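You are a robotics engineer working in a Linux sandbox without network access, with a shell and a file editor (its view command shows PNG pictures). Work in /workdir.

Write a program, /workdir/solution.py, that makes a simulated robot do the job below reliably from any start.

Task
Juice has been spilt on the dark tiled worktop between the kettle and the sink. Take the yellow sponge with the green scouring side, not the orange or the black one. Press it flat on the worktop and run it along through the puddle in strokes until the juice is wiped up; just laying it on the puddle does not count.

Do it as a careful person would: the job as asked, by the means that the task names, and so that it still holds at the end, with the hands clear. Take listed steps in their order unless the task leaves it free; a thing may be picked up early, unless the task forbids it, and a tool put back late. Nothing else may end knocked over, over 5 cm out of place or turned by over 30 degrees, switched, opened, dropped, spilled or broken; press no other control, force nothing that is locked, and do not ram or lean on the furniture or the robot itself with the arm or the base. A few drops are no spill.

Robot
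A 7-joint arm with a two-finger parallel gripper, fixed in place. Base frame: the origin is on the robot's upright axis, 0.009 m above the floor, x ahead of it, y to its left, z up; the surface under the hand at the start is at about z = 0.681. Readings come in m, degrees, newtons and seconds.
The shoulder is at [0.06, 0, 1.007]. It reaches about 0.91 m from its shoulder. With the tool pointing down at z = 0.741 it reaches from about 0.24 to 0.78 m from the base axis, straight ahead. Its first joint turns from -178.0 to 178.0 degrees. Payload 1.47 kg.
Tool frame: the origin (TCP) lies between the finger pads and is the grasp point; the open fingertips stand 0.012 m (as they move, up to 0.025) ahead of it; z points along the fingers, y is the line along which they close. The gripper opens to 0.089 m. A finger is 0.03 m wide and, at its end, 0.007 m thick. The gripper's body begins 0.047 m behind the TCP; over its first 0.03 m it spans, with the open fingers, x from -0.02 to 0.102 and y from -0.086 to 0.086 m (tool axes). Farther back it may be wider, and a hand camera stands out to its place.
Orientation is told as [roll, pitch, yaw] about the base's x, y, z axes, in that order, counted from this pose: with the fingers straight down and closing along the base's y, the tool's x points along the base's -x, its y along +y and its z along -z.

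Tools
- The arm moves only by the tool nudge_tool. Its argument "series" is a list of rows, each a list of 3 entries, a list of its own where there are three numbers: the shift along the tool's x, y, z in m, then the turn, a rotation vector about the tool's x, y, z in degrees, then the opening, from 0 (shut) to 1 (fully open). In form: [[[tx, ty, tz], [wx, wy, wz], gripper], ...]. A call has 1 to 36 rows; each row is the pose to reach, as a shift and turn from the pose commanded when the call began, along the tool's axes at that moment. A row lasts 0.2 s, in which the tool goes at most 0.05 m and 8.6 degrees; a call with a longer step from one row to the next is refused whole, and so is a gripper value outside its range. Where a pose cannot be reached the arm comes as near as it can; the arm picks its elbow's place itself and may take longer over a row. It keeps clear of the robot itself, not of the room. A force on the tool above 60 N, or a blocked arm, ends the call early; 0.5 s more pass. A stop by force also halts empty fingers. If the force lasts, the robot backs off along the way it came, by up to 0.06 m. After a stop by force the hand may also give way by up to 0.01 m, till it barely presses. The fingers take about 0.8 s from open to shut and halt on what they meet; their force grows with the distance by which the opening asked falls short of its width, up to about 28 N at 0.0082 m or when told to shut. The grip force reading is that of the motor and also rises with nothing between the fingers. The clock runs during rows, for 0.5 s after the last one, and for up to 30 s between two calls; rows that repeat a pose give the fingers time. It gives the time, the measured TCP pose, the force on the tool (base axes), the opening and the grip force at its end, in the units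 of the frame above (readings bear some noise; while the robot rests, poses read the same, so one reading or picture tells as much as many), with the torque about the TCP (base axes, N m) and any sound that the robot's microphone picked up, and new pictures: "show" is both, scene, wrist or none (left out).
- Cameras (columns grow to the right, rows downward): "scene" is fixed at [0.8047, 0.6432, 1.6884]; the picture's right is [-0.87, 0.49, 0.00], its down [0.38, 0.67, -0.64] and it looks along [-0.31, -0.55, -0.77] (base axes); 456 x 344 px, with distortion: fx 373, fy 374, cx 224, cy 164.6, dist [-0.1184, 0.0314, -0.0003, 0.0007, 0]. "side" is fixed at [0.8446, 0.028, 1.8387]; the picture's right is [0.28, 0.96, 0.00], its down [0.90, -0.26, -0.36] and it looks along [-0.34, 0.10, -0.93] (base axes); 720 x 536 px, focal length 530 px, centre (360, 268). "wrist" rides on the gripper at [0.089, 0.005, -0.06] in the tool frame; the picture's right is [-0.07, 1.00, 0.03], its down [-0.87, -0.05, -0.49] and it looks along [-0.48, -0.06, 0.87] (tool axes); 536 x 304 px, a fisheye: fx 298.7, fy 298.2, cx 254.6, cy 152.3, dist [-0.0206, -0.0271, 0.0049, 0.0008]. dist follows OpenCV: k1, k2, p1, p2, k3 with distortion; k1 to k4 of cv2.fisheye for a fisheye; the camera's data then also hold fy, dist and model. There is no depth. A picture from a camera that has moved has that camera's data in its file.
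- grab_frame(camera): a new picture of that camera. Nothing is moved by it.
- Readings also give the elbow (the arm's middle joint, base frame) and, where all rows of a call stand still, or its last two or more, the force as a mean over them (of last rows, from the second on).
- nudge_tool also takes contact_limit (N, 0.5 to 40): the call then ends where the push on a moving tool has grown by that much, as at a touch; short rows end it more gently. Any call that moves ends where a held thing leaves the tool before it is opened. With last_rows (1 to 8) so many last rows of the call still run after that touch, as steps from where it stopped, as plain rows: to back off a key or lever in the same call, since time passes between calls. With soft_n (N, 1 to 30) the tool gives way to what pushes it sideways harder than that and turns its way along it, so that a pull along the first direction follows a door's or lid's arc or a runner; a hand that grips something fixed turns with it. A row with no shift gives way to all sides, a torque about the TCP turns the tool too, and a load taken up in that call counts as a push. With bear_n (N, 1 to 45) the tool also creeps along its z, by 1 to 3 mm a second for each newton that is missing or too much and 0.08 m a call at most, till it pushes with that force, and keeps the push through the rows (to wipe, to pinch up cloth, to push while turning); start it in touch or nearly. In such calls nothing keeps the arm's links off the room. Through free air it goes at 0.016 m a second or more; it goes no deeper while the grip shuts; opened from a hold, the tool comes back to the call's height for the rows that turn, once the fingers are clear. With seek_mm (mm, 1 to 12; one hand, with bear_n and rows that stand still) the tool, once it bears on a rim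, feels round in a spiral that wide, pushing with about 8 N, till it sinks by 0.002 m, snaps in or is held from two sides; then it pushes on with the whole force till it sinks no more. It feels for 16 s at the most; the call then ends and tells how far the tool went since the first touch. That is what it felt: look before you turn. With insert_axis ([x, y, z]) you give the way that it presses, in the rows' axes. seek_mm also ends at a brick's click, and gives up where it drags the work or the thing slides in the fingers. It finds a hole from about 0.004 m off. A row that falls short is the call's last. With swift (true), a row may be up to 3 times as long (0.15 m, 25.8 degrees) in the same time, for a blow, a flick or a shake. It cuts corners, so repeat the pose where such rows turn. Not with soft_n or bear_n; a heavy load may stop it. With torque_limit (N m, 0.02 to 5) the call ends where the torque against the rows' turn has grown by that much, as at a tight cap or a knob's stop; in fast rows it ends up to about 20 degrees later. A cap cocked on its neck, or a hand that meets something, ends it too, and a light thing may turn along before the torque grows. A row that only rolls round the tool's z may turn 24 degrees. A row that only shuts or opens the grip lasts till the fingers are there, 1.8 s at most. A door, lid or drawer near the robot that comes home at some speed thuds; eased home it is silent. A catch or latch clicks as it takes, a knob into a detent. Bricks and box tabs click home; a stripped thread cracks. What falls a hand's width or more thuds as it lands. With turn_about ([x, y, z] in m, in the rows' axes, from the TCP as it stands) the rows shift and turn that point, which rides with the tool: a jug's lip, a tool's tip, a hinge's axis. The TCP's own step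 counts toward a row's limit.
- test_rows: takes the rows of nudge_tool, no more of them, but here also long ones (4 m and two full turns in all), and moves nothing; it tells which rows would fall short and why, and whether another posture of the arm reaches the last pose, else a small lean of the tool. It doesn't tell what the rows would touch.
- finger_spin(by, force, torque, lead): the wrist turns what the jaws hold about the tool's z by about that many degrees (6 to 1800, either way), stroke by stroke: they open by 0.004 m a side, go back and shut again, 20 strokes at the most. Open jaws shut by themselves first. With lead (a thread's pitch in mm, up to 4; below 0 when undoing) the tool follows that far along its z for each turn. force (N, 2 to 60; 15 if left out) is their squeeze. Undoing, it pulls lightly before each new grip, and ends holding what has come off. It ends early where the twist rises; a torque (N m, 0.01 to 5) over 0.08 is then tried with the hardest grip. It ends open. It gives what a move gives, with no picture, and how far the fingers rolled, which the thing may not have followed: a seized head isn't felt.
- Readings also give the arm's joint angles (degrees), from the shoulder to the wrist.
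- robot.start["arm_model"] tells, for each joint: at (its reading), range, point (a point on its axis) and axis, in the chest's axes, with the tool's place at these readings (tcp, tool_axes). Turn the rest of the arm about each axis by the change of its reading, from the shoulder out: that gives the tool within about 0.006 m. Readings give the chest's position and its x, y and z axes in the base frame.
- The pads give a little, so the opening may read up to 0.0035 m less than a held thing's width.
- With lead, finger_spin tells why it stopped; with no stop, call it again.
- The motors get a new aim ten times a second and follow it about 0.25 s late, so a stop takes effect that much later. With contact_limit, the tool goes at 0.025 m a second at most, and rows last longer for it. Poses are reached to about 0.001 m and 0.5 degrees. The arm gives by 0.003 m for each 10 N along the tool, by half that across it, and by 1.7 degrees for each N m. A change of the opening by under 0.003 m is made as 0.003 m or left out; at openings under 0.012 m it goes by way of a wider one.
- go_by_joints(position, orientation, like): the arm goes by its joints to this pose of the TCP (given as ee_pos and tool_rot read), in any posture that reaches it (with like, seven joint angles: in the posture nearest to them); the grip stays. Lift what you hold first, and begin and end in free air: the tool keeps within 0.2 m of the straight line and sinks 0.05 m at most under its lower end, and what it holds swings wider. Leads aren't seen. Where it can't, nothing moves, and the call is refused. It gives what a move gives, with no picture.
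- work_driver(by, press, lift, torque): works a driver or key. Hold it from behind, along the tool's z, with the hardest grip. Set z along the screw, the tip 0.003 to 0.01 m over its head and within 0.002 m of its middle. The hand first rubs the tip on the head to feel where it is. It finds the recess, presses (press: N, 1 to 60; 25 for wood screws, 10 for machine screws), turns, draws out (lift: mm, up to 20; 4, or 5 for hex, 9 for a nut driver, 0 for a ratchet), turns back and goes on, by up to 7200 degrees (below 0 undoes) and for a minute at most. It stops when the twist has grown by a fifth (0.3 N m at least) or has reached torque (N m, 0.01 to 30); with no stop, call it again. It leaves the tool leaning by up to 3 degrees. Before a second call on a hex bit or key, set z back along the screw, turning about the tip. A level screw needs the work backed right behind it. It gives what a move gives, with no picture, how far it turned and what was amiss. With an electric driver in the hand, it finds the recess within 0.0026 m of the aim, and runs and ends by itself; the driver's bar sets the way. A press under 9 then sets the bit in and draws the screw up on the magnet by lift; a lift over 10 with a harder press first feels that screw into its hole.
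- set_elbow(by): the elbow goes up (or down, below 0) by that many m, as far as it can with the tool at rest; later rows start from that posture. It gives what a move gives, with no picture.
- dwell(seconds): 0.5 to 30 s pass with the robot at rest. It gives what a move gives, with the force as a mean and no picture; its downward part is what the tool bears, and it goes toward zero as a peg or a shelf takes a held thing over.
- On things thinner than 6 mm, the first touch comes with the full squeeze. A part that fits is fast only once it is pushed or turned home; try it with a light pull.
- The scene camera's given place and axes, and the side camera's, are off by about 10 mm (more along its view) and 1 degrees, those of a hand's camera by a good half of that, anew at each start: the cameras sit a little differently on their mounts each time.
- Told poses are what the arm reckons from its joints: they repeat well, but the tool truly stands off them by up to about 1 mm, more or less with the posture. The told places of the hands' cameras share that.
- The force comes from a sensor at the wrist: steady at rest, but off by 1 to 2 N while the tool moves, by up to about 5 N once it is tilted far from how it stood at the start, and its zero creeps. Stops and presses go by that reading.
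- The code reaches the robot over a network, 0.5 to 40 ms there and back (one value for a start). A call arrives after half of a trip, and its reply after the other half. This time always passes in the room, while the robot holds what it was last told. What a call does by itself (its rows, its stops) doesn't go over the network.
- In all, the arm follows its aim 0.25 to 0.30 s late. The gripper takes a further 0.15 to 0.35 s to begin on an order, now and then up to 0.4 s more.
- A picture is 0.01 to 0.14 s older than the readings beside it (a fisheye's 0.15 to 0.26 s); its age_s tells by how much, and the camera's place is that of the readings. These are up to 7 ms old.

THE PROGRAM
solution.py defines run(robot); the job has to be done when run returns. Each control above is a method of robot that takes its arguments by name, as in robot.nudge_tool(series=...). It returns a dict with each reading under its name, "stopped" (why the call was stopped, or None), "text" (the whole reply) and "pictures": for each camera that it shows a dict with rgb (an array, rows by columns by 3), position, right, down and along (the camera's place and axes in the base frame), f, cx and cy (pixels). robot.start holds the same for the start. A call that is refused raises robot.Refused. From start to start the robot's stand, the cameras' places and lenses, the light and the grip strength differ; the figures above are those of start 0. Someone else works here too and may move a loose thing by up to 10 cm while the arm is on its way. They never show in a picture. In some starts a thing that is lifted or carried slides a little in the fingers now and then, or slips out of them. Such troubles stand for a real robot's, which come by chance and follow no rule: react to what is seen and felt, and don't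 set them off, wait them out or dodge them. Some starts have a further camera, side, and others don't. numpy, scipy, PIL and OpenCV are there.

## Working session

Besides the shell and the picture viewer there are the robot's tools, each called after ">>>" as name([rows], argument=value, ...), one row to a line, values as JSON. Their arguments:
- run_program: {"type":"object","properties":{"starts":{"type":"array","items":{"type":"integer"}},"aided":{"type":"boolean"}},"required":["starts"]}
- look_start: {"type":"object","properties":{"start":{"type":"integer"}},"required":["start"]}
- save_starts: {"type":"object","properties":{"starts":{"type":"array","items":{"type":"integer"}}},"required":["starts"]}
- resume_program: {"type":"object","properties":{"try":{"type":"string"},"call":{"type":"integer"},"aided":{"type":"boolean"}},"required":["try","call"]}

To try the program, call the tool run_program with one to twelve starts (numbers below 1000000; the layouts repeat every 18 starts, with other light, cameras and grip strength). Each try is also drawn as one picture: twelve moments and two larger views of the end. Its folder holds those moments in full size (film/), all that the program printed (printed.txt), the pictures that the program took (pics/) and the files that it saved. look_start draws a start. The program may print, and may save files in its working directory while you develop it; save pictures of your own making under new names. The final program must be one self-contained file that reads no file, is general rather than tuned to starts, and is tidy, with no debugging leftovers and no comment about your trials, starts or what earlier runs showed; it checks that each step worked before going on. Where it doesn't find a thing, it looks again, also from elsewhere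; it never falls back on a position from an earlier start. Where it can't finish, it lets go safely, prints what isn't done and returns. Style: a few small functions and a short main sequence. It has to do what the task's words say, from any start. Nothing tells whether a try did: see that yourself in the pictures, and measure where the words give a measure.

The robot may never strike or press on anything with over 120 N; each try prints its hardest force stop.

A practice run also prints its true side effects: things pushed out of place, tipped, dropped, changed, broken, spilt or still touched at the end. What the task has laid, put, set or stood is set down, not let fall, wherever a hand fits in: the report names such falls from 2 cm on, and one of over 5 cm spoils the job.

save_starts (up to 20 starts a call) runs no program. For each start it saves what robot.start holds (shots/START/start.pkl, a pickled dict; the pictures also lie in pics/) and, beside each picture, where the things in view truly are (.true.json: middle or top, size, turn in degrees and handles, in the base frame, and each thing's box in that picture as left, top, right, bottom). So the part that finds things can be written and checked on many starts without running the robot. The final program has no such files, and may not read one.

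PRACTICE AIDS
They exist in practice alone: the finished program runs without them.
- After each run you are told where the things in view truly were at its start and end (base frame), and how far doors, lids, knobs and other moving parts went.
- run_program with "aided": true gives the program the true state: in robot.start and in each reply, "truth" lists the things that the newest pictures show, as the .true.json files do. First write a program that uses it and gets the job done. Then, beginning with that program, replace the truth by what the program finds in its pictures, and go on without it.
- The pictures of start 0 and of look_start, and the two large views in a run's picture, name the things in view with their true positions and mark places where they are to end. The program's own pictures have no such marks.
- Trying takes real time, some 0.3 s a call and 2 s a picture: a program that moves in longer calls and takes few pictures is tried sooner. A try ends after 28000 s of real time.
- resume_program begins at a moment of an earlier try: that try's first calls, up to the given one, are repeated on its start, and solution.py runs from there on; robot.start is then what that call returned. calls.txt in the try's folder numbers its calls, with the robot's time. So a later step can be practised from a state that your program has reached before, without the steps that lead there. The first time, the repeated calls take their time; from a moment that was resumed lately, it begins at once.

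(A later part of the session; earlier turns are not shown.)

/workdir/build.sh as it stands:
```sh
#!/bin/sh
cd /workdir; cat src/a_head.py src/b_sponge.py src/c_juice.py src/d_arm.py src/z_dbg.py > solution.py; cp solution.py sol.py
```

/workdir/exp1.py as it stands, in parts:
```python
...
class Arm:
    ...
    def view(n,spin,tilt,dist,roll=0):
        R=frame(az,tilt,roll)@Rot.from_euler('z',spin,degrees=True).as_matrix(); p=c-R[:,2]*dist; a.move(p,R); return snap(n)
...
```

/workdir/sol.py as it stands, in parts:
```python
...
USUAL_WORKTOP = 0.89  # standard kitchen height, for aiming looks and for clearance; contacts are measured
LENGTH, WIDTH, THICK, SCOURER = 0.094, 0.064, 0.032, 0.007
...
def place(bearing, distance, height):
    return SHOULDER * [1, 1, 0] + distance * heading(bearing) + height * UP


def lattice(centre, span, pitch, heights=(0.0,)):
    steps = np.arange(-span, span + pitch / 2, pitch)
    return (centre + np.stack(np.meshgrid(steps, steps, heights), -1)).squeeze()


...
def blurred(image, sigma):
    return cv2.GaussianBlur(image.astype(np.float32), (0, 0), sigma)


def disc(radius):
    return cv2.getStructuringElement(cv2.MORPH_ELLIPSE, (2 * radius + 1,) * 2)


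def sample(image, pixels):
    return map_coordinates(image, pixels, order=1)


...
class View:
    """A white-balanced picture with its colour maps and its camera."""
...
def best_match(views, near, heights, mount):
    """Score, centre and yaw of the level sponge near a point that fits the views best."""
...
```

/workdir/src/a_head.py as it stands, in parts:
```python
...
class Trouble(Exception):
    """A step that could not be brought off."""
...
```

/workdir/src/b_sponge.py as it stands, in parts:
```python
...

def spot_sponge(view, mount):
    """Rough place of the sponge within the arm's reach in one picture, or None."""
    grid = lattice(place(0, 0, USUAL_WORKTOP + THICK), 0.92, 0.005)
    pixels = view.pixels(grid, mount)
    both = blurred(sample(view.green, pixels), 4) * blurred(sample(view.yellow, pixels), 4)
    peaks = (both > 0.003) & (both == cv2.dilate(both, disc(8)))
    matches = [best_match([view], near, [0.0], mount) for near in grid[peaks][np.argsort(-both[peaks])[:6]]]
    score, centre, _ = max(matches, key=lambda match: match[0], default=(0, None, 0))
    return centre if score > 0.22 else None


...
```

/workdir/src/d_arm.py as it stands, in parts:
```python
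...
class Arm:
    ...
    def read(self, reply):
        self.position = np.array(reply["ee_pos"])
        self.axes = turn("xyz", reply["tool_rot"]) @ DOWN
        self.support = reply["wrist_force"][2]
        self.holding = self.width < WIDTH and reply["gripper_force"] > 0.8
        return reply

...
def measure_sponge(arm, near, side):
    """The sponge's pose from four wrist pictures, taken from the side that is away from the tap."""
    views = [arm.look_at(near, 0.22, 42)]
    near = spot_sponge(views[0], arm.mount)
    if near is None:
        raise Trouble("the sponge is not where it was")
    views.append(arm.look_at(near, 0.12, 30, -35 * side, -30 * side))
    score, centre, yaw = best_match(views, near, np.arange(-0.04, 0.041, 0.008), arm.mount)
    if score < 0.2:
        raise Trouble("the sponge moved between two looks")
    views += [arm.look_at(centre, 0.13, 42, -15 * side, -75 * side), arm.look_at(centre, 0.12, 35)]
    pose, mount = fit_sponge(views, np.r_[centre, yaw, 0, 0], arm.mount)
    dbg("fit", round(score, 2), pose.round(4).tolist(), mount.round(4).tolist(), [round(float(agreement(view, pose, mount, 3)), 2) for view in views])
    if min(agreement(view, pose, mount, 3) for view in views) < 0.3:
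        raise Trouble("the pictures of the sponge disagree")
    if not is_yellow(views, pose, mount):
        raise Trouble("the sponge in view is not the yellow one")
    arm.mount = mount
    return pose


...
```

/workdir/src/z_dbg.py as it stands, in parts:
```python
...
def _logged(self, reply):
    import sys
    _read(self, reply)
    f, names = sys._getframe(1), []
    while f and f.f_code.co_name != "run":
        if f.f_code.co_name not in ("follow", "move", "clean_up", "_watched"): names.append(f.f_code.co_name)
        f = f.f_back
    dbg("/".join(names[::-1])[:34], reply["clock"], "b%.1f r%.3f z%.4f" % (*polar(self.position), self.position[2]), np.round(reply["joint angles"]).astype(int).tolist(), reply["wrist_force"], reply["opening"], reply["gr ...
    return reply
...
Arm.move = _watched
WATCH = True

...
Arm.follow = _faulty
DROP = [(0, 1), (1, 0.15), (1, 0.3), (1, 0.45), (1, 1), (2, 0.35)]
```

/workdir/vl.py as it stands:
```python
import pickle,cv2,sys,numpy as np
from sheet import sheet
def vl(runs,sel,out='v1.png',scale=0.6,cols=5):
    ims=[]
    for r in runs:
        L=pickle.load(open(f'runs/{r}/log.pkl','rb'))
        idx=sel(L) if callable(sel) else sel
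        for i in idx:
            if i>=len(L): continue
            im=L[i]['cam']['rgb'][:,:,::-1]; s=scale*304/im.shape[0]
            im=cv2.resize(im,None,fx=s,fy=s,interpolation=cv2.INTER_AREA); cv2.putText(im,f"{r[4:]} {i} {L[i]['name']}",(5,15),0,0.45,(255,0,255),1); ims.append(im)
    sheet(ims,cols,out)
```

```bash
cd /workdir && grep -h -E "pic|fit|hue|DROP|entry" runs/013_start2/out.txt | head -30 | cut -c1-200; grep -h -E "pic|fit|hue|DROP|entry" runs/013_start3/out.txt | head -24| cut -c1-200;  grep -h -E "pic|fit|hue|DROP|entry" runs/013_start5/out.txt | head -36| cut -c1-200; grep -h hue runs/013*/out.txt | tr '\n' ';'; python3 -c "
from vl import vl
vl(['013_start2','013_start3','013_start5'],range(9,15),cols=3,scale=0.9)
"
```

```text
   pic 0 scene [([0.475, -0.694, 0.928], 0.016, 174)]
search/settled_picture 5.8 b-16.8 r0.449 z1.2094 [-17, -33, 0, 126, 0, 46, 0] [0.3, 0.5, 0.1] 0.0889 0.0  
   pic 1 wrist [([0.475, -0.694, 0.928], 0.016, 174)]
   pic 2 scene [([0.475, -0.694, 0.928], 0.016, 174)]
search/settled_picture 10.8 b-59.7 r0.599 z1.2099 [-56, -5, -3, 101, 0, 42, 0] [0.3, 0.4, 0.6] 0.0889 0.0  
   pic 3 wrist [([0.475, -0.694, 0.928], 0.016, 174), ([0.472, -0.669, 0.896], 0.015, 135)]
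measure_sponge/look_at/settled_pic 14.0 b-59.0 r0.668 z1.0865 [-55, 10, -4, 104, 1, 24, 0] [0.3, 0.6, 0.5] 0.0889 0.1  
   pic 4 wrist [([0.475, -0.694, 0.928], 0.016, 174), ([0.472, -0.669, 0.896], 0.015, 135)]
measure_sponge/look_at/settled_pic 18.0 b-54.2 r0.753 z1.0067 [-39, 42, -10, 66, -39, 54, -8] [0.1, 0.2, 0.7] 0.0889 0.1  
   pic 5 wrist [([0.475, -0.694, 0.928], 0.016, 174), ([0.472, -0.669, 0.896], 0.015, 135)]
measure_sponge/look_at/settled_pic 21.5 b-56.7 r0.724 z1.0229 [-56, 24, 1, 93, -35, 24, -50] [0.1, 0.5, 0.6] 0.0889 0.0  
   pic 6 wrist [([0.475, -0.694, 0.928], 0.016, 174), ([0.472, -0.669, 0.896], 0.015, 135)]
measure_sponge/look_at/settled_pic 25.5 b-58.7 r0.741 z1.0280 [-59, 30, 0, 81, 0, 34, 0] [0.3, 0.5, 0.3] 0.0889 0.1  
   pic 7 wrist [([0.475, -0.694, 0.928], 0.016, 174), ([0.472, -0.669, 0.896], 0.015, 135)]
fit 0.44 [0.4741, -0.6928, 0.9289, -5.8019, 0.004, -0.0052] [0.0053, 0.0017, 0.0019, 0.0023, -0.0006, -0.0008] [0.67, 1.0, 0.67, 0.92]
hue 0.76 2.36
entry (53, 22, 8, 26, 0.12)
bring_sponge/grasp/settled_picture 29.2 b-59.2 r0.772 z1.0206 [-66, 46, 10, 52, 1, 57, -36] [0.3, 0.2, 0.2] 0.0889 0.0  
   pic 8 wrist [([0.475, -0.694, 0.928], 0.016, 174), ([0.472, -0.669, 0.896], 0.015, 135)]
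   pic 9 wrist [([0.475, -0.696, 0.948], 0.027, 161), ([0.476, -0.665, 0.896], 0.015, 133)]
DROP 1 0.3 2 7
   pic 10 wrist [([0.516, -0.649, 0.924], 0.034, 165), ([0.476, -0.667, 0.896], 0.015, 134)]
   pic 11 wrist [([0.516, -0.649, 0.924], 0.034, 165), ([0.476, -0.667, 0.896], 0.015, 134)]
   pic 12 scene [([0.516, -0.649, 0.924], 0.034, 165), ([0.476, -0.667, 0.896], 0.015, 134)]
search/settled_picture 51.5 b-54.6 r0.588 z1.2105 [-55, -7, 0, 103, 0, 41, 0] [0.1, 0.5, 0.5] 0.0889 0.1  
   pic 13 wrist [([0.516, -0.649, 0.924], 0.034, 165), ([0.476, -0.667, 0.896], 0.015, 134)]
measure_sponge/look_at/settled_pic 54.1 b-54.3 r0.646 z1.0850 [-54, 6, -1, 110, 0, 23, 1] [0.4, 0.8, 0.7] 0.0889 0.0  
   pic 14 wrist [([0.516, -0.649, 0.924], 0.034, 165), ([0.476, -0.667, 0.896], 0.015, 134)]
   pic 15 scene [([0.516, -0.649, 0.924], 0.034, 165), ([0.476, -0.667, 0.896], 0.015, 134)]
search/settled_picture 59.0 b-54.6 r0.588 z1.2095 [-52, -7, -2, 104, 0, 41, 0] [0.3, 0.8, 0.5] 0.0889 0.0  
   pic 0 scene [([0.491, -0.704, 0.943], 0.016, 48)]
search/settled_picture 6.5 b-20.6 r0.450 z1.2100 [-19, -33, -1, 126, -1, 46, 1] [-0.3, 0.2, 0.9] 0.0888 0.0  
   pic 1 wrist [([0.491, -0.704, 0.943], 0.016, 48)]
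   pic 2 scene [([0.491, -0.704, 0.943], 0.016, 48)]
search/settled_picture 10.8 b-58.8 r0.600 z1.2100 [-56, -5, -3, 101, 0, 41, 0] [1.4, 0.7, 1.5] 0.0888 0.1  
   pic 3 wrist [([0.491, -0.704, 0.943], 0.016, 48), ([0.47, -0.716, 0.911], 0.015, 133)]
measure_sponge/look_at/settled_pic 13.3 b-58.4 r0.677 z1.0854 [-55, 12, -4, 102, 1, 25, 0] [1.3, 0.8, 1.6] 0.0888 0.1  
   pic 4 wrist [([0.491, -0.704, 0.943], 0.016, 48), ([0.47, -0.716, 0.911], 0.015, 133)]
measure_sponge/look_at/settled_pic 16.7 b-53.9 r0.767 z1.0071 [-39, 46, -10, 59, -36, 55, -11] [2.7, 1.1, 1.2] 0.0888 0.1  
   pic 5 wrist [([0.491, -0.704, 0.943], 0.016, 48), ([0.47, -0.716, 0.911], 0.015, 133)]
measure_sponge/look_at/settled_pic 20.1 b-57.0 r0.735 z1.0314 [-56, 26, 1, 90, -34, 26, -52] [2.1, 1.2, 1.6] 0.0888 0.1  
   pic 6 wrist [([0.491, -0.704, 0.943], 0.016, 48), ([0.47, -0.716, 0.911], 0.015, 133)]
measure_sponge/look_at/settled_pic 24.1 b-58.9 r0.752 z1.0358 [-58, 32, -1, 76, 1, 37, 0] [1.2, 0.6, 1.4] 0.0888 0.1  
   pic 7 wrist [([0.491, -0.704, 0.943], 0.016, 48), ([0.47, -0.716, 0.911], 0.015, 133)]
fit 0.45 [0.4902, -0.7045, 0.9414, 48.3088, -0.0055, 0.0298] [0.0028, -0.006, -0.0016, -0.0028, 0.0069, 0.0088] [1.0, 0.83, 0.89, 0.92]
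hue 0.63 2.56
entry (-73, 22, 10, 44, -0.46)
bring_sponge/grasp/settled_picture 27.6 b-58.2 r0.789 z1.0351 [-35, 50, -32, 54, -12, 49, 69] [2.6, 1.2, 1.2] 0.0888 0.0  
   pic 8 wrist [([0.491, -0.704, 0.943], 0.016, 48), ([0.47, -0.716, 0.911], 0.015, 133)]
DROP 0 1 2 2
   pic 9 wrist [([0.478, -0.708, 0.954], 0.029, 24), ([0.472, -0.738, 0.911], 0.015, 130)]
   pic 10 wrist [([0.436, -0.671, 0.927], 0.032, 42), ([0.473, -0.74, 0.911], 0.015, 126)]
   pic 11 scene [([0.436, -0.671, 0.927], 0.032, 42), ([0.473, -0.74, 0.911], 0.015, 126)]
search/settled_picture 52.9 b-59.4 r0.601 z1.2097 [-59, -4, -1, 101, 0, 42, 0] [1.4, 0.8, 1.5] 0.0888 0.0  
   pic 0 scene [([0.552, -0.637, 0.935], 0.016, 14)]
search/settled_picture 6.9 b-12.2 r0.450 z1.2103 [-12, -33, 0, 126, 0, 46, 0] [-0.2, -0.1, 0.2] 0.0888 0.2  
   pic 1 wrist [([0.552, -0.637, 0.935], 0.016, 14)]
   pic 2 scene [([0.552, -0.637, 0.935], 0.016, 14)]
search/settled_picture 12.1 b-53.8 r0.599 z1.2096 [-50, -5, -3, 101, 0, 42, 0] [-0.1, -0.4, 0.1] 0.0888 0.0  
   pic 3 wrist [([0.552, -0.637, 0.935], 0.016, 14), ([0.524, -0.638, 0.903], 0.016, 139)]
measure_sponge/look_at/settled_pic 15.3 b-52.5 r0.664 z1.0866 [-49, 9, -4, 105, 1, 24, 0] [-0.1, -0.4, -0.1] 0.0888 0.1  
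   pic 4 wrist [([0.552, -0.637, 0.935], 0.016, 14), ([0.524, -0.638, 0.903], 0.016, 139)]
measure_sponge/look_at/settled_pic 19.4 b-48.1 r0.753 z1.0065 [-34, 41, -9, 66, -40, 53, -8] [0.0, -0.4, -0.2] 0.0888 0.1  
   pic 5 wrist [([0.552, -0.637, 0.935], 0.016, 14), ([0.524, -0.638, 0.903], 0.016, 139)]
measure_sponge/look_at/settled_pic 23.0 b-50.3 r0.717 z1.0322 [-51, 22, 2, 94, -35, 25, -51] [0.0, -0.4, -0.2] 0.0888 0.0  
   pic 6 wrist [([0.552, -0.637, 0.935], 0.016, 14), ([0.524, -0.638, 0.903], 0.016, 139)]
measure_sponge/look_at/settled_pic 27.8 b-52.2 r0.735 z1.0360 [-52, 28, 0, 82, 0, 35, 0] [-0.2, -0.3, 0.0] 0.0888 0.0  
   pic 7 wrist [([0.552, -0.637, 0.935], 0.016, 14), ([0.524, -0.638, 0.903], 0.016, 139)]
fit 0.47 [0.5515, -0.6372, 0.9351, 13.7789, -0.0006, 0.0053] [-0.0007, 0.0009, 0.005, -0.0005, 0.003, -0.0012] [1.0, 1.0, 0.85, 0.89]
hue 0.75 2.46
entry (66, 22, 14, 24, 0.12)
bring_sponge/grasp/settled_picture 31.2 b-52.5 r0.769 z1.0301 [-61, 45, 12, 53, 0, 56, -48] [-0.3, -0.3, 0.0] 0.0888 0.1  
   pic 8 wrist [([0.552, -0.637, 0.935], 0.016, 14), ([0.524, -0.638, 0.903], 0.016, 139)]
   pic 9 wrist [([0.552, -0.64, 0.955], 0.022, 4), ([0.523, -0.636, 0.903], 0.016, 135)]
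DROP 1 0.15 1 7
   pic 10 wrist [([0.565, -0.603, 0.928], 0.031, 178), ([0.524, -0.636, 0.903], 0.016, 135)]
   pic 11 wrist [([0.565, -0.603, 0.928], 0.031, 178), ([0.524, -0.636, 0.903], 0.016, 135)]
   pic 12 scene [([0.565, -0.603, 0.928], 0.031, 178), ([0.524, -0.636, 0.903], 0.016, 135)]
search/settled_picture 56.1 b-50.5 r0.579 z1.2102 [-50, -9, -1, 105, 0, 41, 0] [-0.1, -0.6, -0.1] 0.0888 0.0  
   pic 13 wrist [([0.565, -0.603, 0.928], 0.031, 178), ([0.524, -0.636, 0.903], 0.016, 135)]
measure_sponge/look_at/settled_pic 58.8 b-49.5 r0.643 z1.0859 [-48, 5, -1, 110, 1, 23, 0] [-0.2, -0.4, 0.0] 0.0888 0.0  
   pic 14 wrist [([0.565, -0.603, 0.928], 0.031, 178), ([0.524, -0.636, 0.903], 0.016, 135)]
   pic 15 scene [([0.565, -0.603, 0.928], 0.031, 178), ([0.524, -0.636, 0.903], 0.016, 135)]
search/settled_picture 63.1 b-50.5 r0.579 z1.2102 [-48, -8, -2, 105, -1, 42, 0] [0.0, -0.4, -0.1] 0.0888 0.1  
   pic 16 wrist [([0.565, -0.603, 0.928], 0.031, 178), ([0.524, -0.636, 0.903], 0.016, 135)]
measure_sponge/look_at/settled_pic 65.8 b-49.5 r0.643 z1.0853 [-47, 5, -3, 110, 0, 23, 0] [0.0, -0.3, 0.0] 0.0888 0.1  
   pic 17 wrist [([0.565, -0.603, 0.928], 0.031, 178), ([0.524, -0.636, 0.903], 0.016, 135)]
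measure_sponge/look_at/settled_pic 69.3 b-45.1 r0.730 z1.0075 [-30, 36, -9, 74, -42, 52, -5] [-0.1, -0.5, -0.1] 0.0888 0.1  
   pic 18 wrist [([0.565, -0.603, 0.928], 0.031, 178), ([0.524, -0.636, 0.903], 0.016, 135)]
measure_sponge/look_at/settled_pic 73.0 b-47.8 r0.701 z1.0235 [-47, 20, 0, 99, -37, 23, -48] [0.1, -0.7, -0.2] 0.0888 0.0  
hue 0.76 2.41;hue 0.74 2.43;hue 0.73 2.5;hue 0.73 2.61;hue 0.66 2.53;hue 0.65 2.53;hue 0.74 2.27;hue 0.74 2.3;hue 0.76 2.36;hue 0.62 2.83;hue 0.63 2.56;hue 0.66 2.59;hue 0.6 2.71;hue 0.67 2.49;hue 0.66 2.58;hue 0.75 2.46;hue 0.7 2.56;hue 0.77 2.53;hue 0.76 2.53;
```

View /workdir/v1.png

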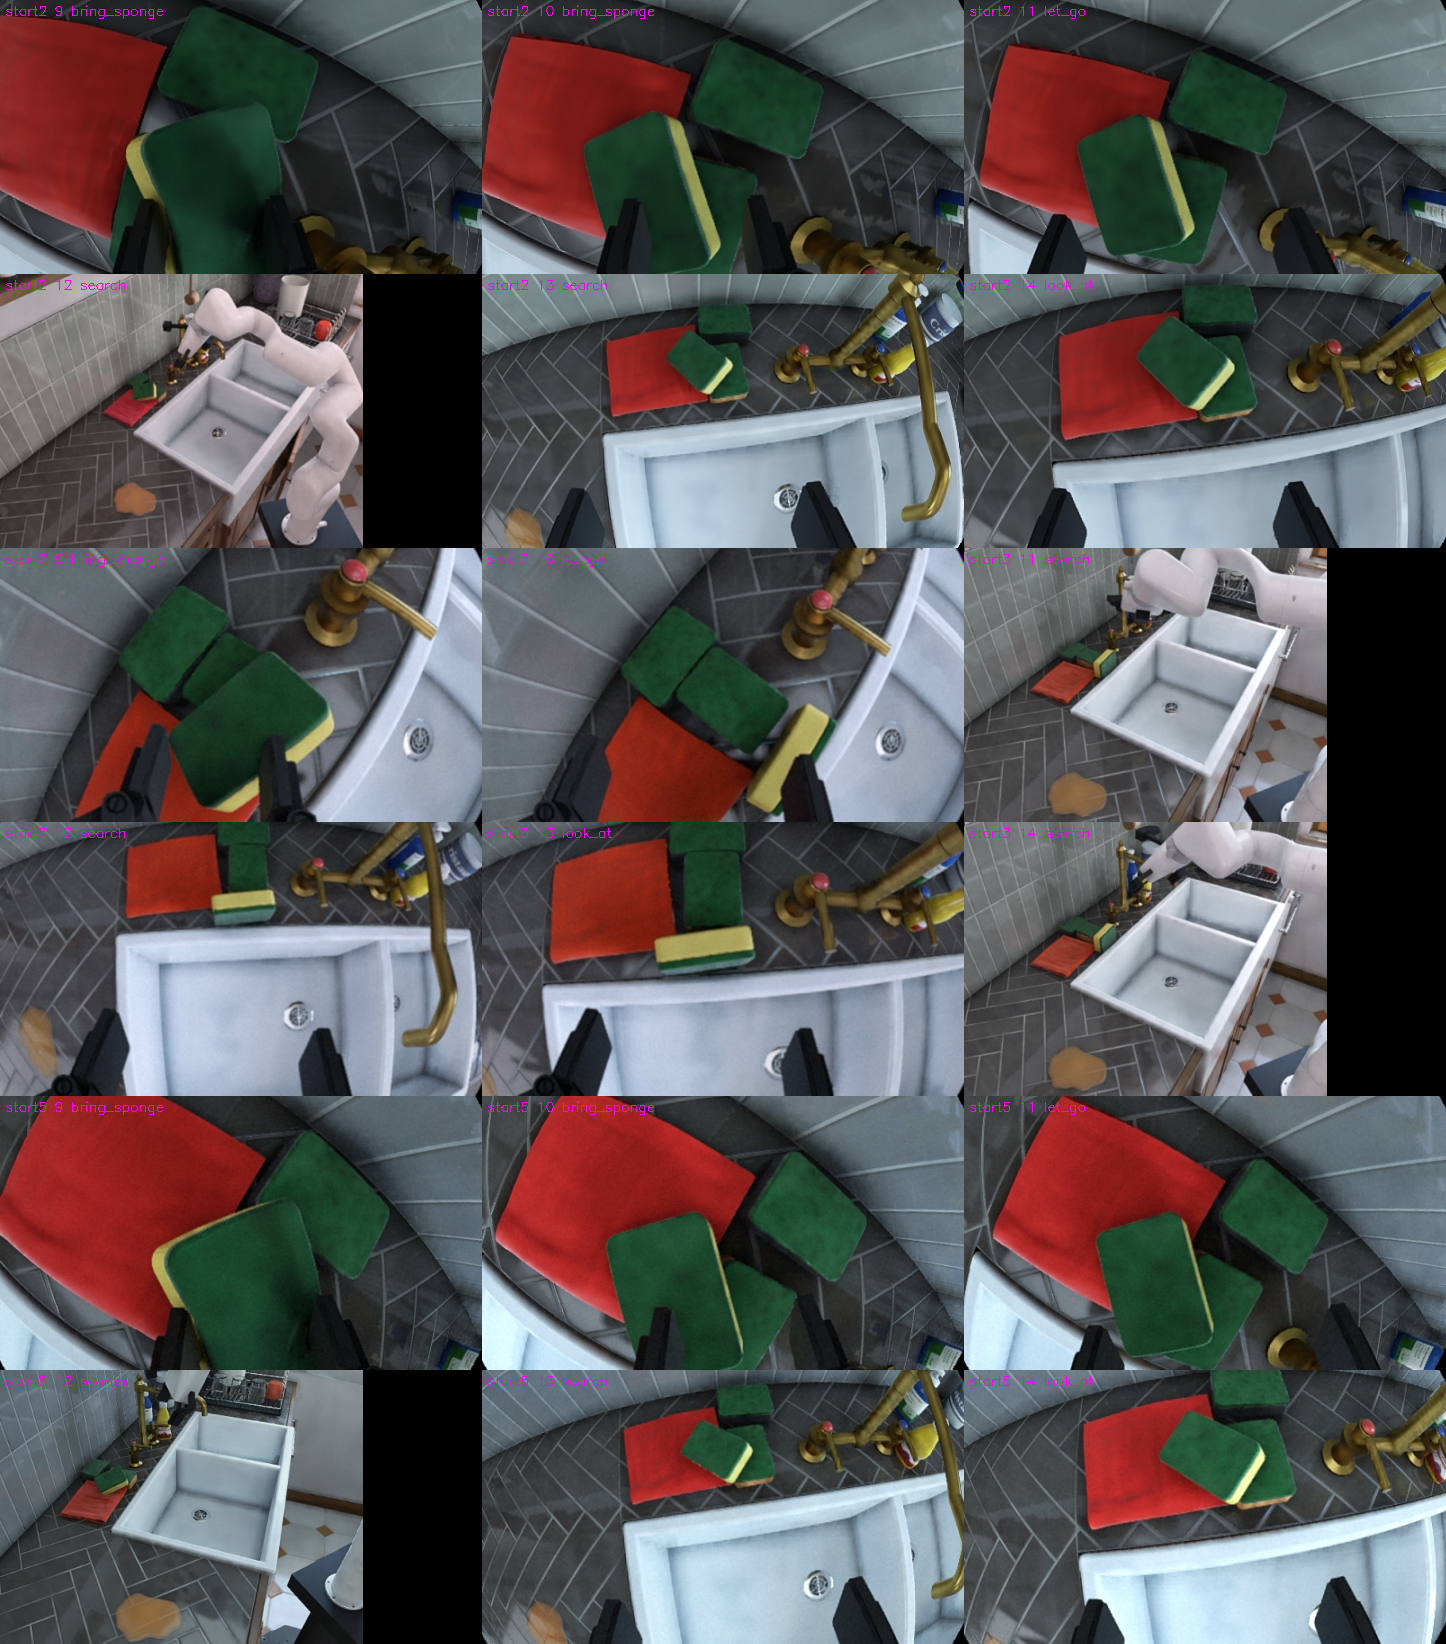

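```bash
cd /workdir && for s in 5 0; do grep -v settled runs/013_start$s/out.txt | sed -n '/DROP/,$p' | sed -n '/^fit/,/let_go/p' | head -34 | cut -c1-170; done; python3 -c "
from vl import vl
vl(['013_start5'],range(17,29),cols=4,scale=0.7)
"
```

```text
fit 0.29 [0.5654, -0.6031, 0.9277, -0.162, -0.2507, 0.2464] [0.0001, -0.0002, 0.0027, 0.0042, 0.0072, -0.0002] [0.89, 0.93, 0.85, 1.0]
hue 0.7 2.56
entry (50, 18, 8, 20, 0.07)
bring_sponge/grasp/_faulty 79.3 b-50.1 r0.753 z1.0166 [-56, 45, 10, 51, -3, 63, -33] [0.2, 0.0, 0.0] 0.0888 0.0  
   pic 21 wrist [([0.565, -0.603, 0.928], 0.031, 178), ([0.524, -0.636, 0.903], 0.016, 135)]
check 0.9166666666666666
bring_sponge/grasp/_faulty 81.7 b-50.1 r0.782 z0.9718 [-54, 58, 9, 35, -3, 66, -34] [0.3, -0.4, -0.6] 0.0888 0.1  
bring_sponge/grasp/_faulty 83.4 b-50.1 r0.781 z0.9434 [-55, 56, 9, 45, -3, 59, -34] [-0.1, -0.2, 0.3] 0.0888 0.1  
bring_sponge/grasp/_faulty 84.7 b-50.1 r0.781 z0.9425 [-55, 55, 9, 46, -3, 58, -33] [0.0, -0.4, 0.7] 0.0723 0.3  
bring_sponge/grasp/_faulty 86.7 b-50.1 r0.779 z0.9439 [-55, 55, 9, 46, -3, 58, -34] [0.2, -0.2, 1.1] 0.0585 2.7  
bring_sponge/grasp/_faulty 87.9 b-50.1 r0.778 z0.9458 [-55, 54, 9, 48, -3, 57, -33] [0.3, -0.3, 1.8] 0.0465 6.4  
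bring_sponge/grasp/_faulty 88.7 b-50.1 r0.778 z0.9457 [-55, 54, 9, 48, -3, 57, -33] [0.4, -0.3, 1.7] 0.0465 6.4  
bring_sponge/_faulty 89.6 b-50.2 r0.778 z0.9742 [-54, 55, 8, 41, -3, 63, -33] [0.2, -0.4, -0.4] 0.0459 6.0  
   pic 22 wrist [([0.567, -0.602, 0.949], 0.032, 164), ([0.522, -0.636, 0.903], 0.016, 136)]
bring_sponge/_faulty 92.0 b-42.0 r0.778 z0.9776 [-44, 54, 6, 42, -6, 63, -22] [0.0, -0.2, 0.3] 0.0465 4.7  
   pic 23 wrist [([0.646, -0.525, 0.952], 0.032, 162), ([0.522, -0.636, 0.903], 0.016, 136)]
bring_sponge/_faulty 93.8 b-33.8 r0.778 z0.9764 [-37, 54, 7, 42, -7, 63, -20] [-0.3, -0.4, -0.1] 0.0465 5.7  
   pic 24 wrist [([0.715, -0.437, 0.951], 0.032, 170), ([0.522, -0.636, 0.903], 0.016, 136)]
bring_sponge/_faulty 95.8 b-25.6 r0.778 z0.9762 [-29, 54, 9, 43, -8, 62, -21] [0.0, 0.2, -0.1] 0.0465 5.7  
   pic 25 wrist [([0.77, -0.338, 0.951], 0.032, 179), ([0.522, -0.636, 0.903], 0.016, 136)]
bring_sponge/_faulty 97.8 b-25.2 r0.682 z0.9756 [-19, 31, -3, 80, -17, 55, 29] [0.0, -0.4, 0.0] 0.0465 5.4  
   pic 26 wrist [([0.683, -0.298, 0.95], 0.033, 138), ([0.522, -0.636, 0.903], 0.016, 136)]
bring_sponge/lower/_faulty 100.6 b-25.1 r0.682 z0.9325 [-18, 32, -4, 84, -18, 50, 31] [-0.3, 0.0, 1.6] 0.0465 6.7 stopped in row 11: the force on the tool changed by as m
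   pic 27 wrist [([0.683, -0.297, 0.91], 0.029, 139), ([0.522, -0.636, 0.903], 0.016, 136)]
bring_sponge/lower/press/_faulty 101.5 b-25.1 r0.682 z0.9316 [-18, 32, -4, 84, -18, 49, 31] [-0.7, 0.0, 2.1] 0.0465 5.5  
bring_sponge/lower/press/_faulty 102.2 b-25.1 r0.682 z0.9297 [-18, 32, -4, 84, -18, 49, 31] [-1.0, 0.2, 3.2] 0.0465 6.3  
bring_sponge/let_go/_faulty 103.6 b-25.1 r0.682 z0.9282 [-18, 33, -4, 84, -17, 49, 31] [0.0, -0.4, 0.1] 0.0885 0.0  
fit 0.47 [0.6793, -0.2978, 0.9039, 146.9478, 0.0048, 0.0082] [0.0001, 0.0002, 0.005, 0.0015, 0.008, 0.0021] [1.0, 1.0, 1.0, 1.0]
hue 0.77 2.53
look_at/_faulty 123.8 b-12.6 r0.522 z1.0400 [-42, -12, 28, 127, 9, 36, -6] [0.0, -0.3, 0.0] 0.0885 0.0  
   pic 33 wrist [([0.68, -0.298, 0.904], 0.016, 147)]
wet 3323
entry (-7, 0, 0, 20, 0.0)
wipe/grasp/_faulty 127.2 b-25.6 r0.652 z0.9873 [-43, 22, 21, 93, -15, 47, 17] [0.1, -0.2, 0.0] 0.0885 0.0  
fit 0.32 [0.8107, 0.08, 0.9185, 46.1413, -0.3276, -0.0536] [-0.0077, -0.0014, -0.0019, -0.0057, -0.0094, -0.0091] [0.78, 0.74, 0.85, 1.0]
hue 0.74 2.43
entry (40, 10, 4, 14, 0.06)
bring_sponge/grasp/_faulty 73.7 b6.0 r0.722 z1.0020 [-2, 44, 13, 52, -6, 70, -29] [0.4, 0.1, 0.2] 0.0889 0.1  
   pic 18 wrist [([0.81, 0.08, 0.92], 0.029, 46), ([0.84, 0.027, 0.896], 0.016, 9)]
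check 1.0
bring_sponge/grasp/_faulty 76.0 b6.0 r0.752 z0.9597 [0, 56, 12, 39, -7, 72, -29] [0.2, -0.2, 0.8] 0.0889 0.1  
bring_sponge/grasp/_faulty 77.8 b6.0 r0.751 z0.9286 [0, 54, 12, 48, -7, 65, -29] [0.2, -0.1, 0.4] 0.0889 0.1  
bring_sponge/grasp/_faulty 79.1 b6.0 r0.751 z0.9293 [0, 54, 12, 48, -7, 65, -29] [0.3, -0.3, 0.6] 0.0722 0.3  
bring_sponge/grasp/_faulty 80.4 b6.0 r0.750 z0.9327 [-1, 53, 12, 49, -6, 65, -29] [0.4, -0.1, 1.1] 0.0566 4.1  
bring_sponge/grasp/_faulty 81.7 b6.0 r0.749 z0.9344 [-1, 53, 12, 48, -6, 65, -29] [0.4, -0.3, 1.3] 0.0433 7.9  
bring_sponge/grasp/_faulty 82.5 b6.0 r0.749 z0.9344 [-1, 53, 12, 48, -6, 65, -29] [0.4, -0.4, 1.3] 0.0433 8.2  
bring_sponge/_faulty 83.5 b5.9 r0.749 z0.9737 [0, 55, 12, 38, -6, 73, -29] [0.1, -0.2, 0.2] 0.0464 8.4  
   pic 19 wrist [([0.809, 0.08, 0.956], 0.031, 39), ([0.835, 0.024, 0.896], 0.016, 6)]
bring_sponge/_faulty 85.3 b14.3 r0.749 z0.9746 [11, 54, 10, 40, -8, 72, -14] [-0.2, -0.3, 0.1] 0.0433 7.3  
   pic 20 wrist [([0.79, 0.188, 0.957], 0.03, 33), ([0.835, 0.024, 0.896], 0.016, 6)]
bring_sponge/_faulty 87.2 b22.7 r0.749 z0.9732 [18, 54, 11, 41, -10, 72, -13] [0.2, -0.4, 0.3] 0.0433 7.5  
   pic 21 wrist [([0.755, 0.292, 0.956], 0.03, 41), ([0.835, 0.024, 0.896], 0.016, 6)]
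bring_sponge/_faulty 89.0 b30.9 r0.748 z0.9740 [26, 54, 12, 41, -11, 72, -13] [-0.1, -0.2, 0.4] 0.0433 7.4  
   pic 22 wrist [([0.706, 0.388, 0.957], 0.03, 50), ([0.835, 0.024, 0.896], 0.016, 6)]
bring_sponge/_faulty 90.6 b31.2 r0.714 z0.9737 [30, 41, 6, 61, -12, 65, 16] [0.2, -0.2, 0.4] 0.0433 7.5  
   pic 23 wrist [([0.676, 0.371, 0.956], 0.031, 24), ([0.835, 0.024, 0.896], 0.016, 6)]
bring_sponge/lower/_faulty 93.9 b31.2 r0.715 z0.9196 [30, 42, 6, 68, -13, 57, 18] [-0.2, -0.6, 1.8] 0.0433 7.6 stopped in row 13: the force on the tool changed by as much
   pic 24 wrist [([0.676, 0.372, 0.904], 0.029, 25), ([0.835, 0.024, 0.896], 0.016, 6)]
bring_sponge/lower/press/_faulty 94.7 b31.2 r0.714 z0.9183 [30, 42, 6, 68, -13, 57, 18] [-0.5, -0.5, 2.6] 0.0433 7.5  
bring_sponge/lower/press/_faulty 95.5 b31.2 r0.714 z0.9167 [30, 42, 6, 68, -13, 57, 18] [-0.6, -0.6, 3.4] 0.0437 8.2  
bring_sponge/let_go/_faulty 96.8 b31.2 r0.714 z0.9157 [30, 43, 6, 68, -13, 57, 18] [0.2, 0.0, 0.4] 0.0889 0.2  
fit 0.48 [0.6761, 0.3682, 0.8965, 26.5581, 0.0124, 0.0045] [-0.0078, -0.0009, -0.0022, -0.0074, -0.0116, -0.0041] [1.0, 1.0, 0.94, 1.0]
hue 0.73 2.5
look_at/_faulty 117.3 b43.4 r0.554 z1.0398 [11, -6, 32, 121, 4, 36, -3] [0.5, -0.4, 0.2] 0.0889 0.0  
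   pic 30 wrist [([0.676, 0.368, 0.897], 0.016, 27)]
wet 3942
entry (-4, 0, 0, 20, 0.0)
wipe/grasp/_faulty 120.8 b31.0 r0.683 z0.9793 [14, 29, 23, 84, -17, 50, 14] [0.4, -0.1, 0.2] 0.0889 0.1  
```

View /workdir/v1.png

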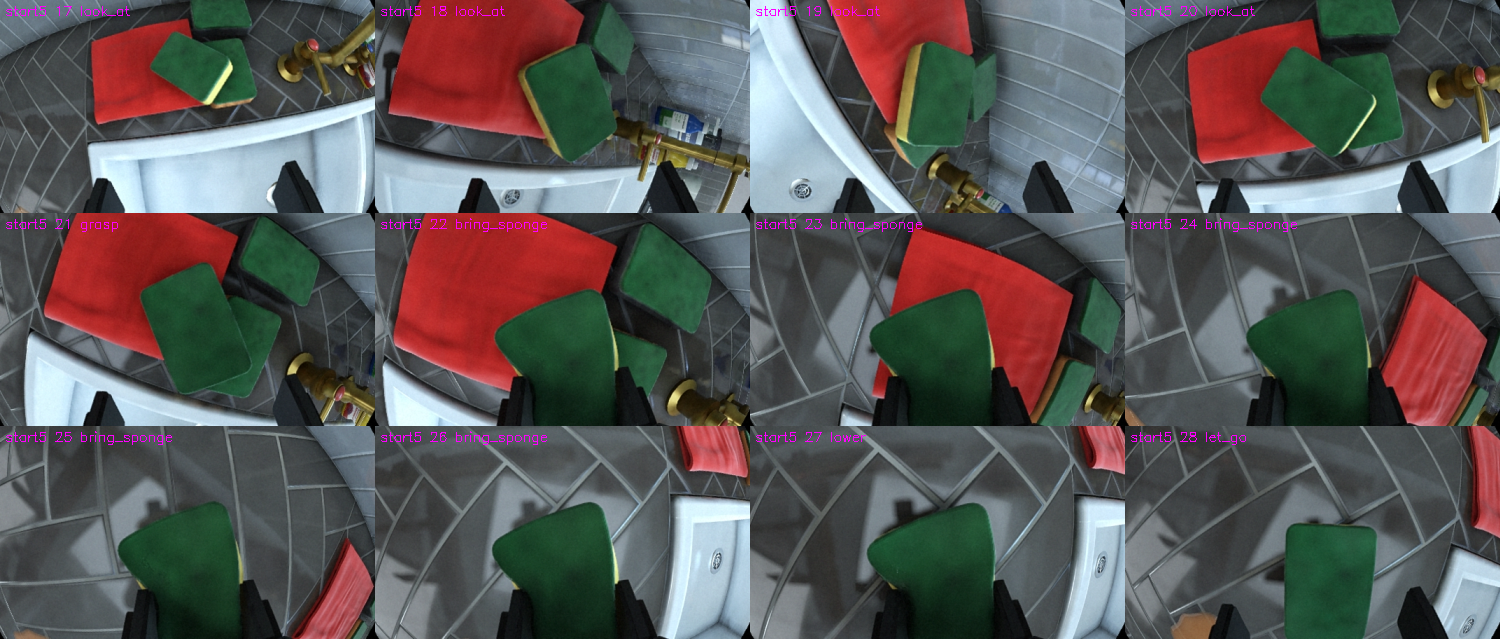

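```bash
cd /workdir && cat > t10.py <<'EOF'
from sol import *
import pickle,glob
def spots(view, mount=np.zeros(6)):
    grid = lattice(place(0, 0, USUAL_WORKTOP + THICK), 0.92, 0.005)
    pixels = view.pixels(grid, mount)
    both = blurred(sample(view.green, pixels), 4) * blurred(sample(view.yellow, pixels), 4)
    peaks = (both > 0.003) & (both == cv2.dilate(both, disc(8)))
    return sorted([best_match([view], near, [0.0], mount) for near in grid[peaks][np.argsort(-both[peaks])[:6]]],key=lambda m:-m[0])
if __name__=='__main__':
  for d in sorted(glob.glob('runs/013*')+glob.glob('runs/011*')):
    L=pickle.load(open(d+'/log.pkl','rb')); o=[]; prev=None
    for i,e in enumerate(L[:30]):
        if (e['name']=='search' or (e['name']=='look_at' and prev!='look_at')) and e['truth']:
            m=spots(View(e['cam']),e['mount'] if e['cam'].get('model')=='fisheye' else np.zeros(6))
            near=[a for a,b,_ in m if min(np.linalg.norm((b-t[0])[:2]) for t in e['truth'])<0.08]; far=[a for a,b,_ in m if a not in near]
            o.append('%d:%s/%s'%(i,'%d'%(100*max(near,default=0)),'%d'%(100*max(far,default=0))))
        prev=e['name']
    print(d[5:],' '.join(o),flush=True)
EOF
python3 t10.py
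```

```text
011_start1 0:52/9 1:51/0 2:52/9 3:35/11 4:29/0 16:32/0 23:31/0
011_start10 0:60/7 1:43/0 2:60/7 3:32/6 4:25/10 16:27/0 23:26/0
011_start11 0:47/0 1:0/0 2:47/0 3:33/0 4:27/0 16:37/0 23:39/0
011_start12 0:0/52 1:54/0 2:0/52 3:33/0 4:33/0 16:38/0 23:32/0
011_start13 0:66/10 1:39/0 2:66/9 3:34/10 4:22/0 16:35/0 23:34/0
011_start14 0:54/0 1:19/0 2:54/0 3:33/14 4:36/16 16:37/0 23:32/0
011_start17 0:65/26 1:48/0 2:65/25 3:53/0 4:29/12 16:35/0 23:35/0
011_start2 0:44/0 1:41/0 2:44/0 3:43/0 4:27/0 16:31/0 23:29/0
011_start22 0:59/0 1:12/0 2:60/0 3:37/0 4:26/0 16:32/0 23:29/0
011_start5 0:49/0 1:42/0 2:50/0 3:38/0 4:36/0 16:36/0 23:33/0
011_start8 0:59/0 1:48/0 2:22/0 3:34/0 4:28/13 16:34/0 23:29/0
011_start9 0:38/0 1:50/0 2:39/0 3:53/0 4:42/0 16:35/0 23:33/0
013_start0 0:64/5 1:35/0 2:64/5 3:46/0 4:43/0 12:30/5 13:32/0 14:22/0 26:30/0
013_start1 0:52/9 1:51/0 2:52/9 3:35/11 4:28/0 12:51/9 13:40/0 14:32/4 26:34/0
013_start2 0:44/0 1:41/0 2:44/0 3:43/0 4:29/0 12:26/0 13:28/0 14:21/0 15:26/0 16:28/0 17:20/0 18:26/0 19:29/0 20:20/0 21:26/0 22:28/0 23:20/0 24:26/0 25:29/0 26:20/0 27:26/0 28:29/0 29:20/0
013_start3 0:55/0 1:53/0 2:55/0 3:52/0 4:48/0 11:30/0 12:28/0 13:21/0 14:30/0 15:28/0 16:21/0 17:30/0 18:27/0 19:21/0 20:30/0 21:28/0 22:20/0 23:30/0 24:28/0 25:21/0 26:30/0 27:28/0 28:20/0 29:30/0
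013_start4 0:60/0 1:57/0 2:61/0 3:37/0 4:27/0 13:58/0 14:38/0 15:30/9 27:31/0
013_start5 0:49/0 1:42/0 2:50/0 3:41/0 4:38/0 12:36/0 13:26/13 14:21/6 15:36/8 16:26/13 17:22/7 29:30/0
```

```bash
cd /workdir && python3 - <<'EOF'
def sub(f,a,b):
    s=open(f).read(); assert s.count(a)==1,(f,a,s.count(a)); open(f,'w').write(s.replace(a,b))
sub('src/b_sponge.py','def spot_sponge(view, mount):','def spot_sponge(view, mount, least=0.19):')
sub('src/b_sponge.py','score > 0.22','score > least')
sub('src/d_arm.py','spot_sponge(views[0], arm.mount)','spot_sponge(views[0], arm.mount, least=0.12)')
sub('src/d_arm.py','''    if score < 0.2:
        raise Trouble("the sponge moved between two looks")
''','')
sub('src/z_dbg.py','WATCH = True','WATCH = False')
sub('src/z_dbg.py','DROP = [(0, 1), (1, 0.15), (1, 0.3), (1, 0.45), (1, 1), (2, 0.35)]','DROP = []')
sub('src/z_dbg.py','"clean_up", "_watched")','"clean_up", "_watched", "_faulty")')
EOF
./build.sh; python3 -c "import sol"
```

```text
(no output)
```

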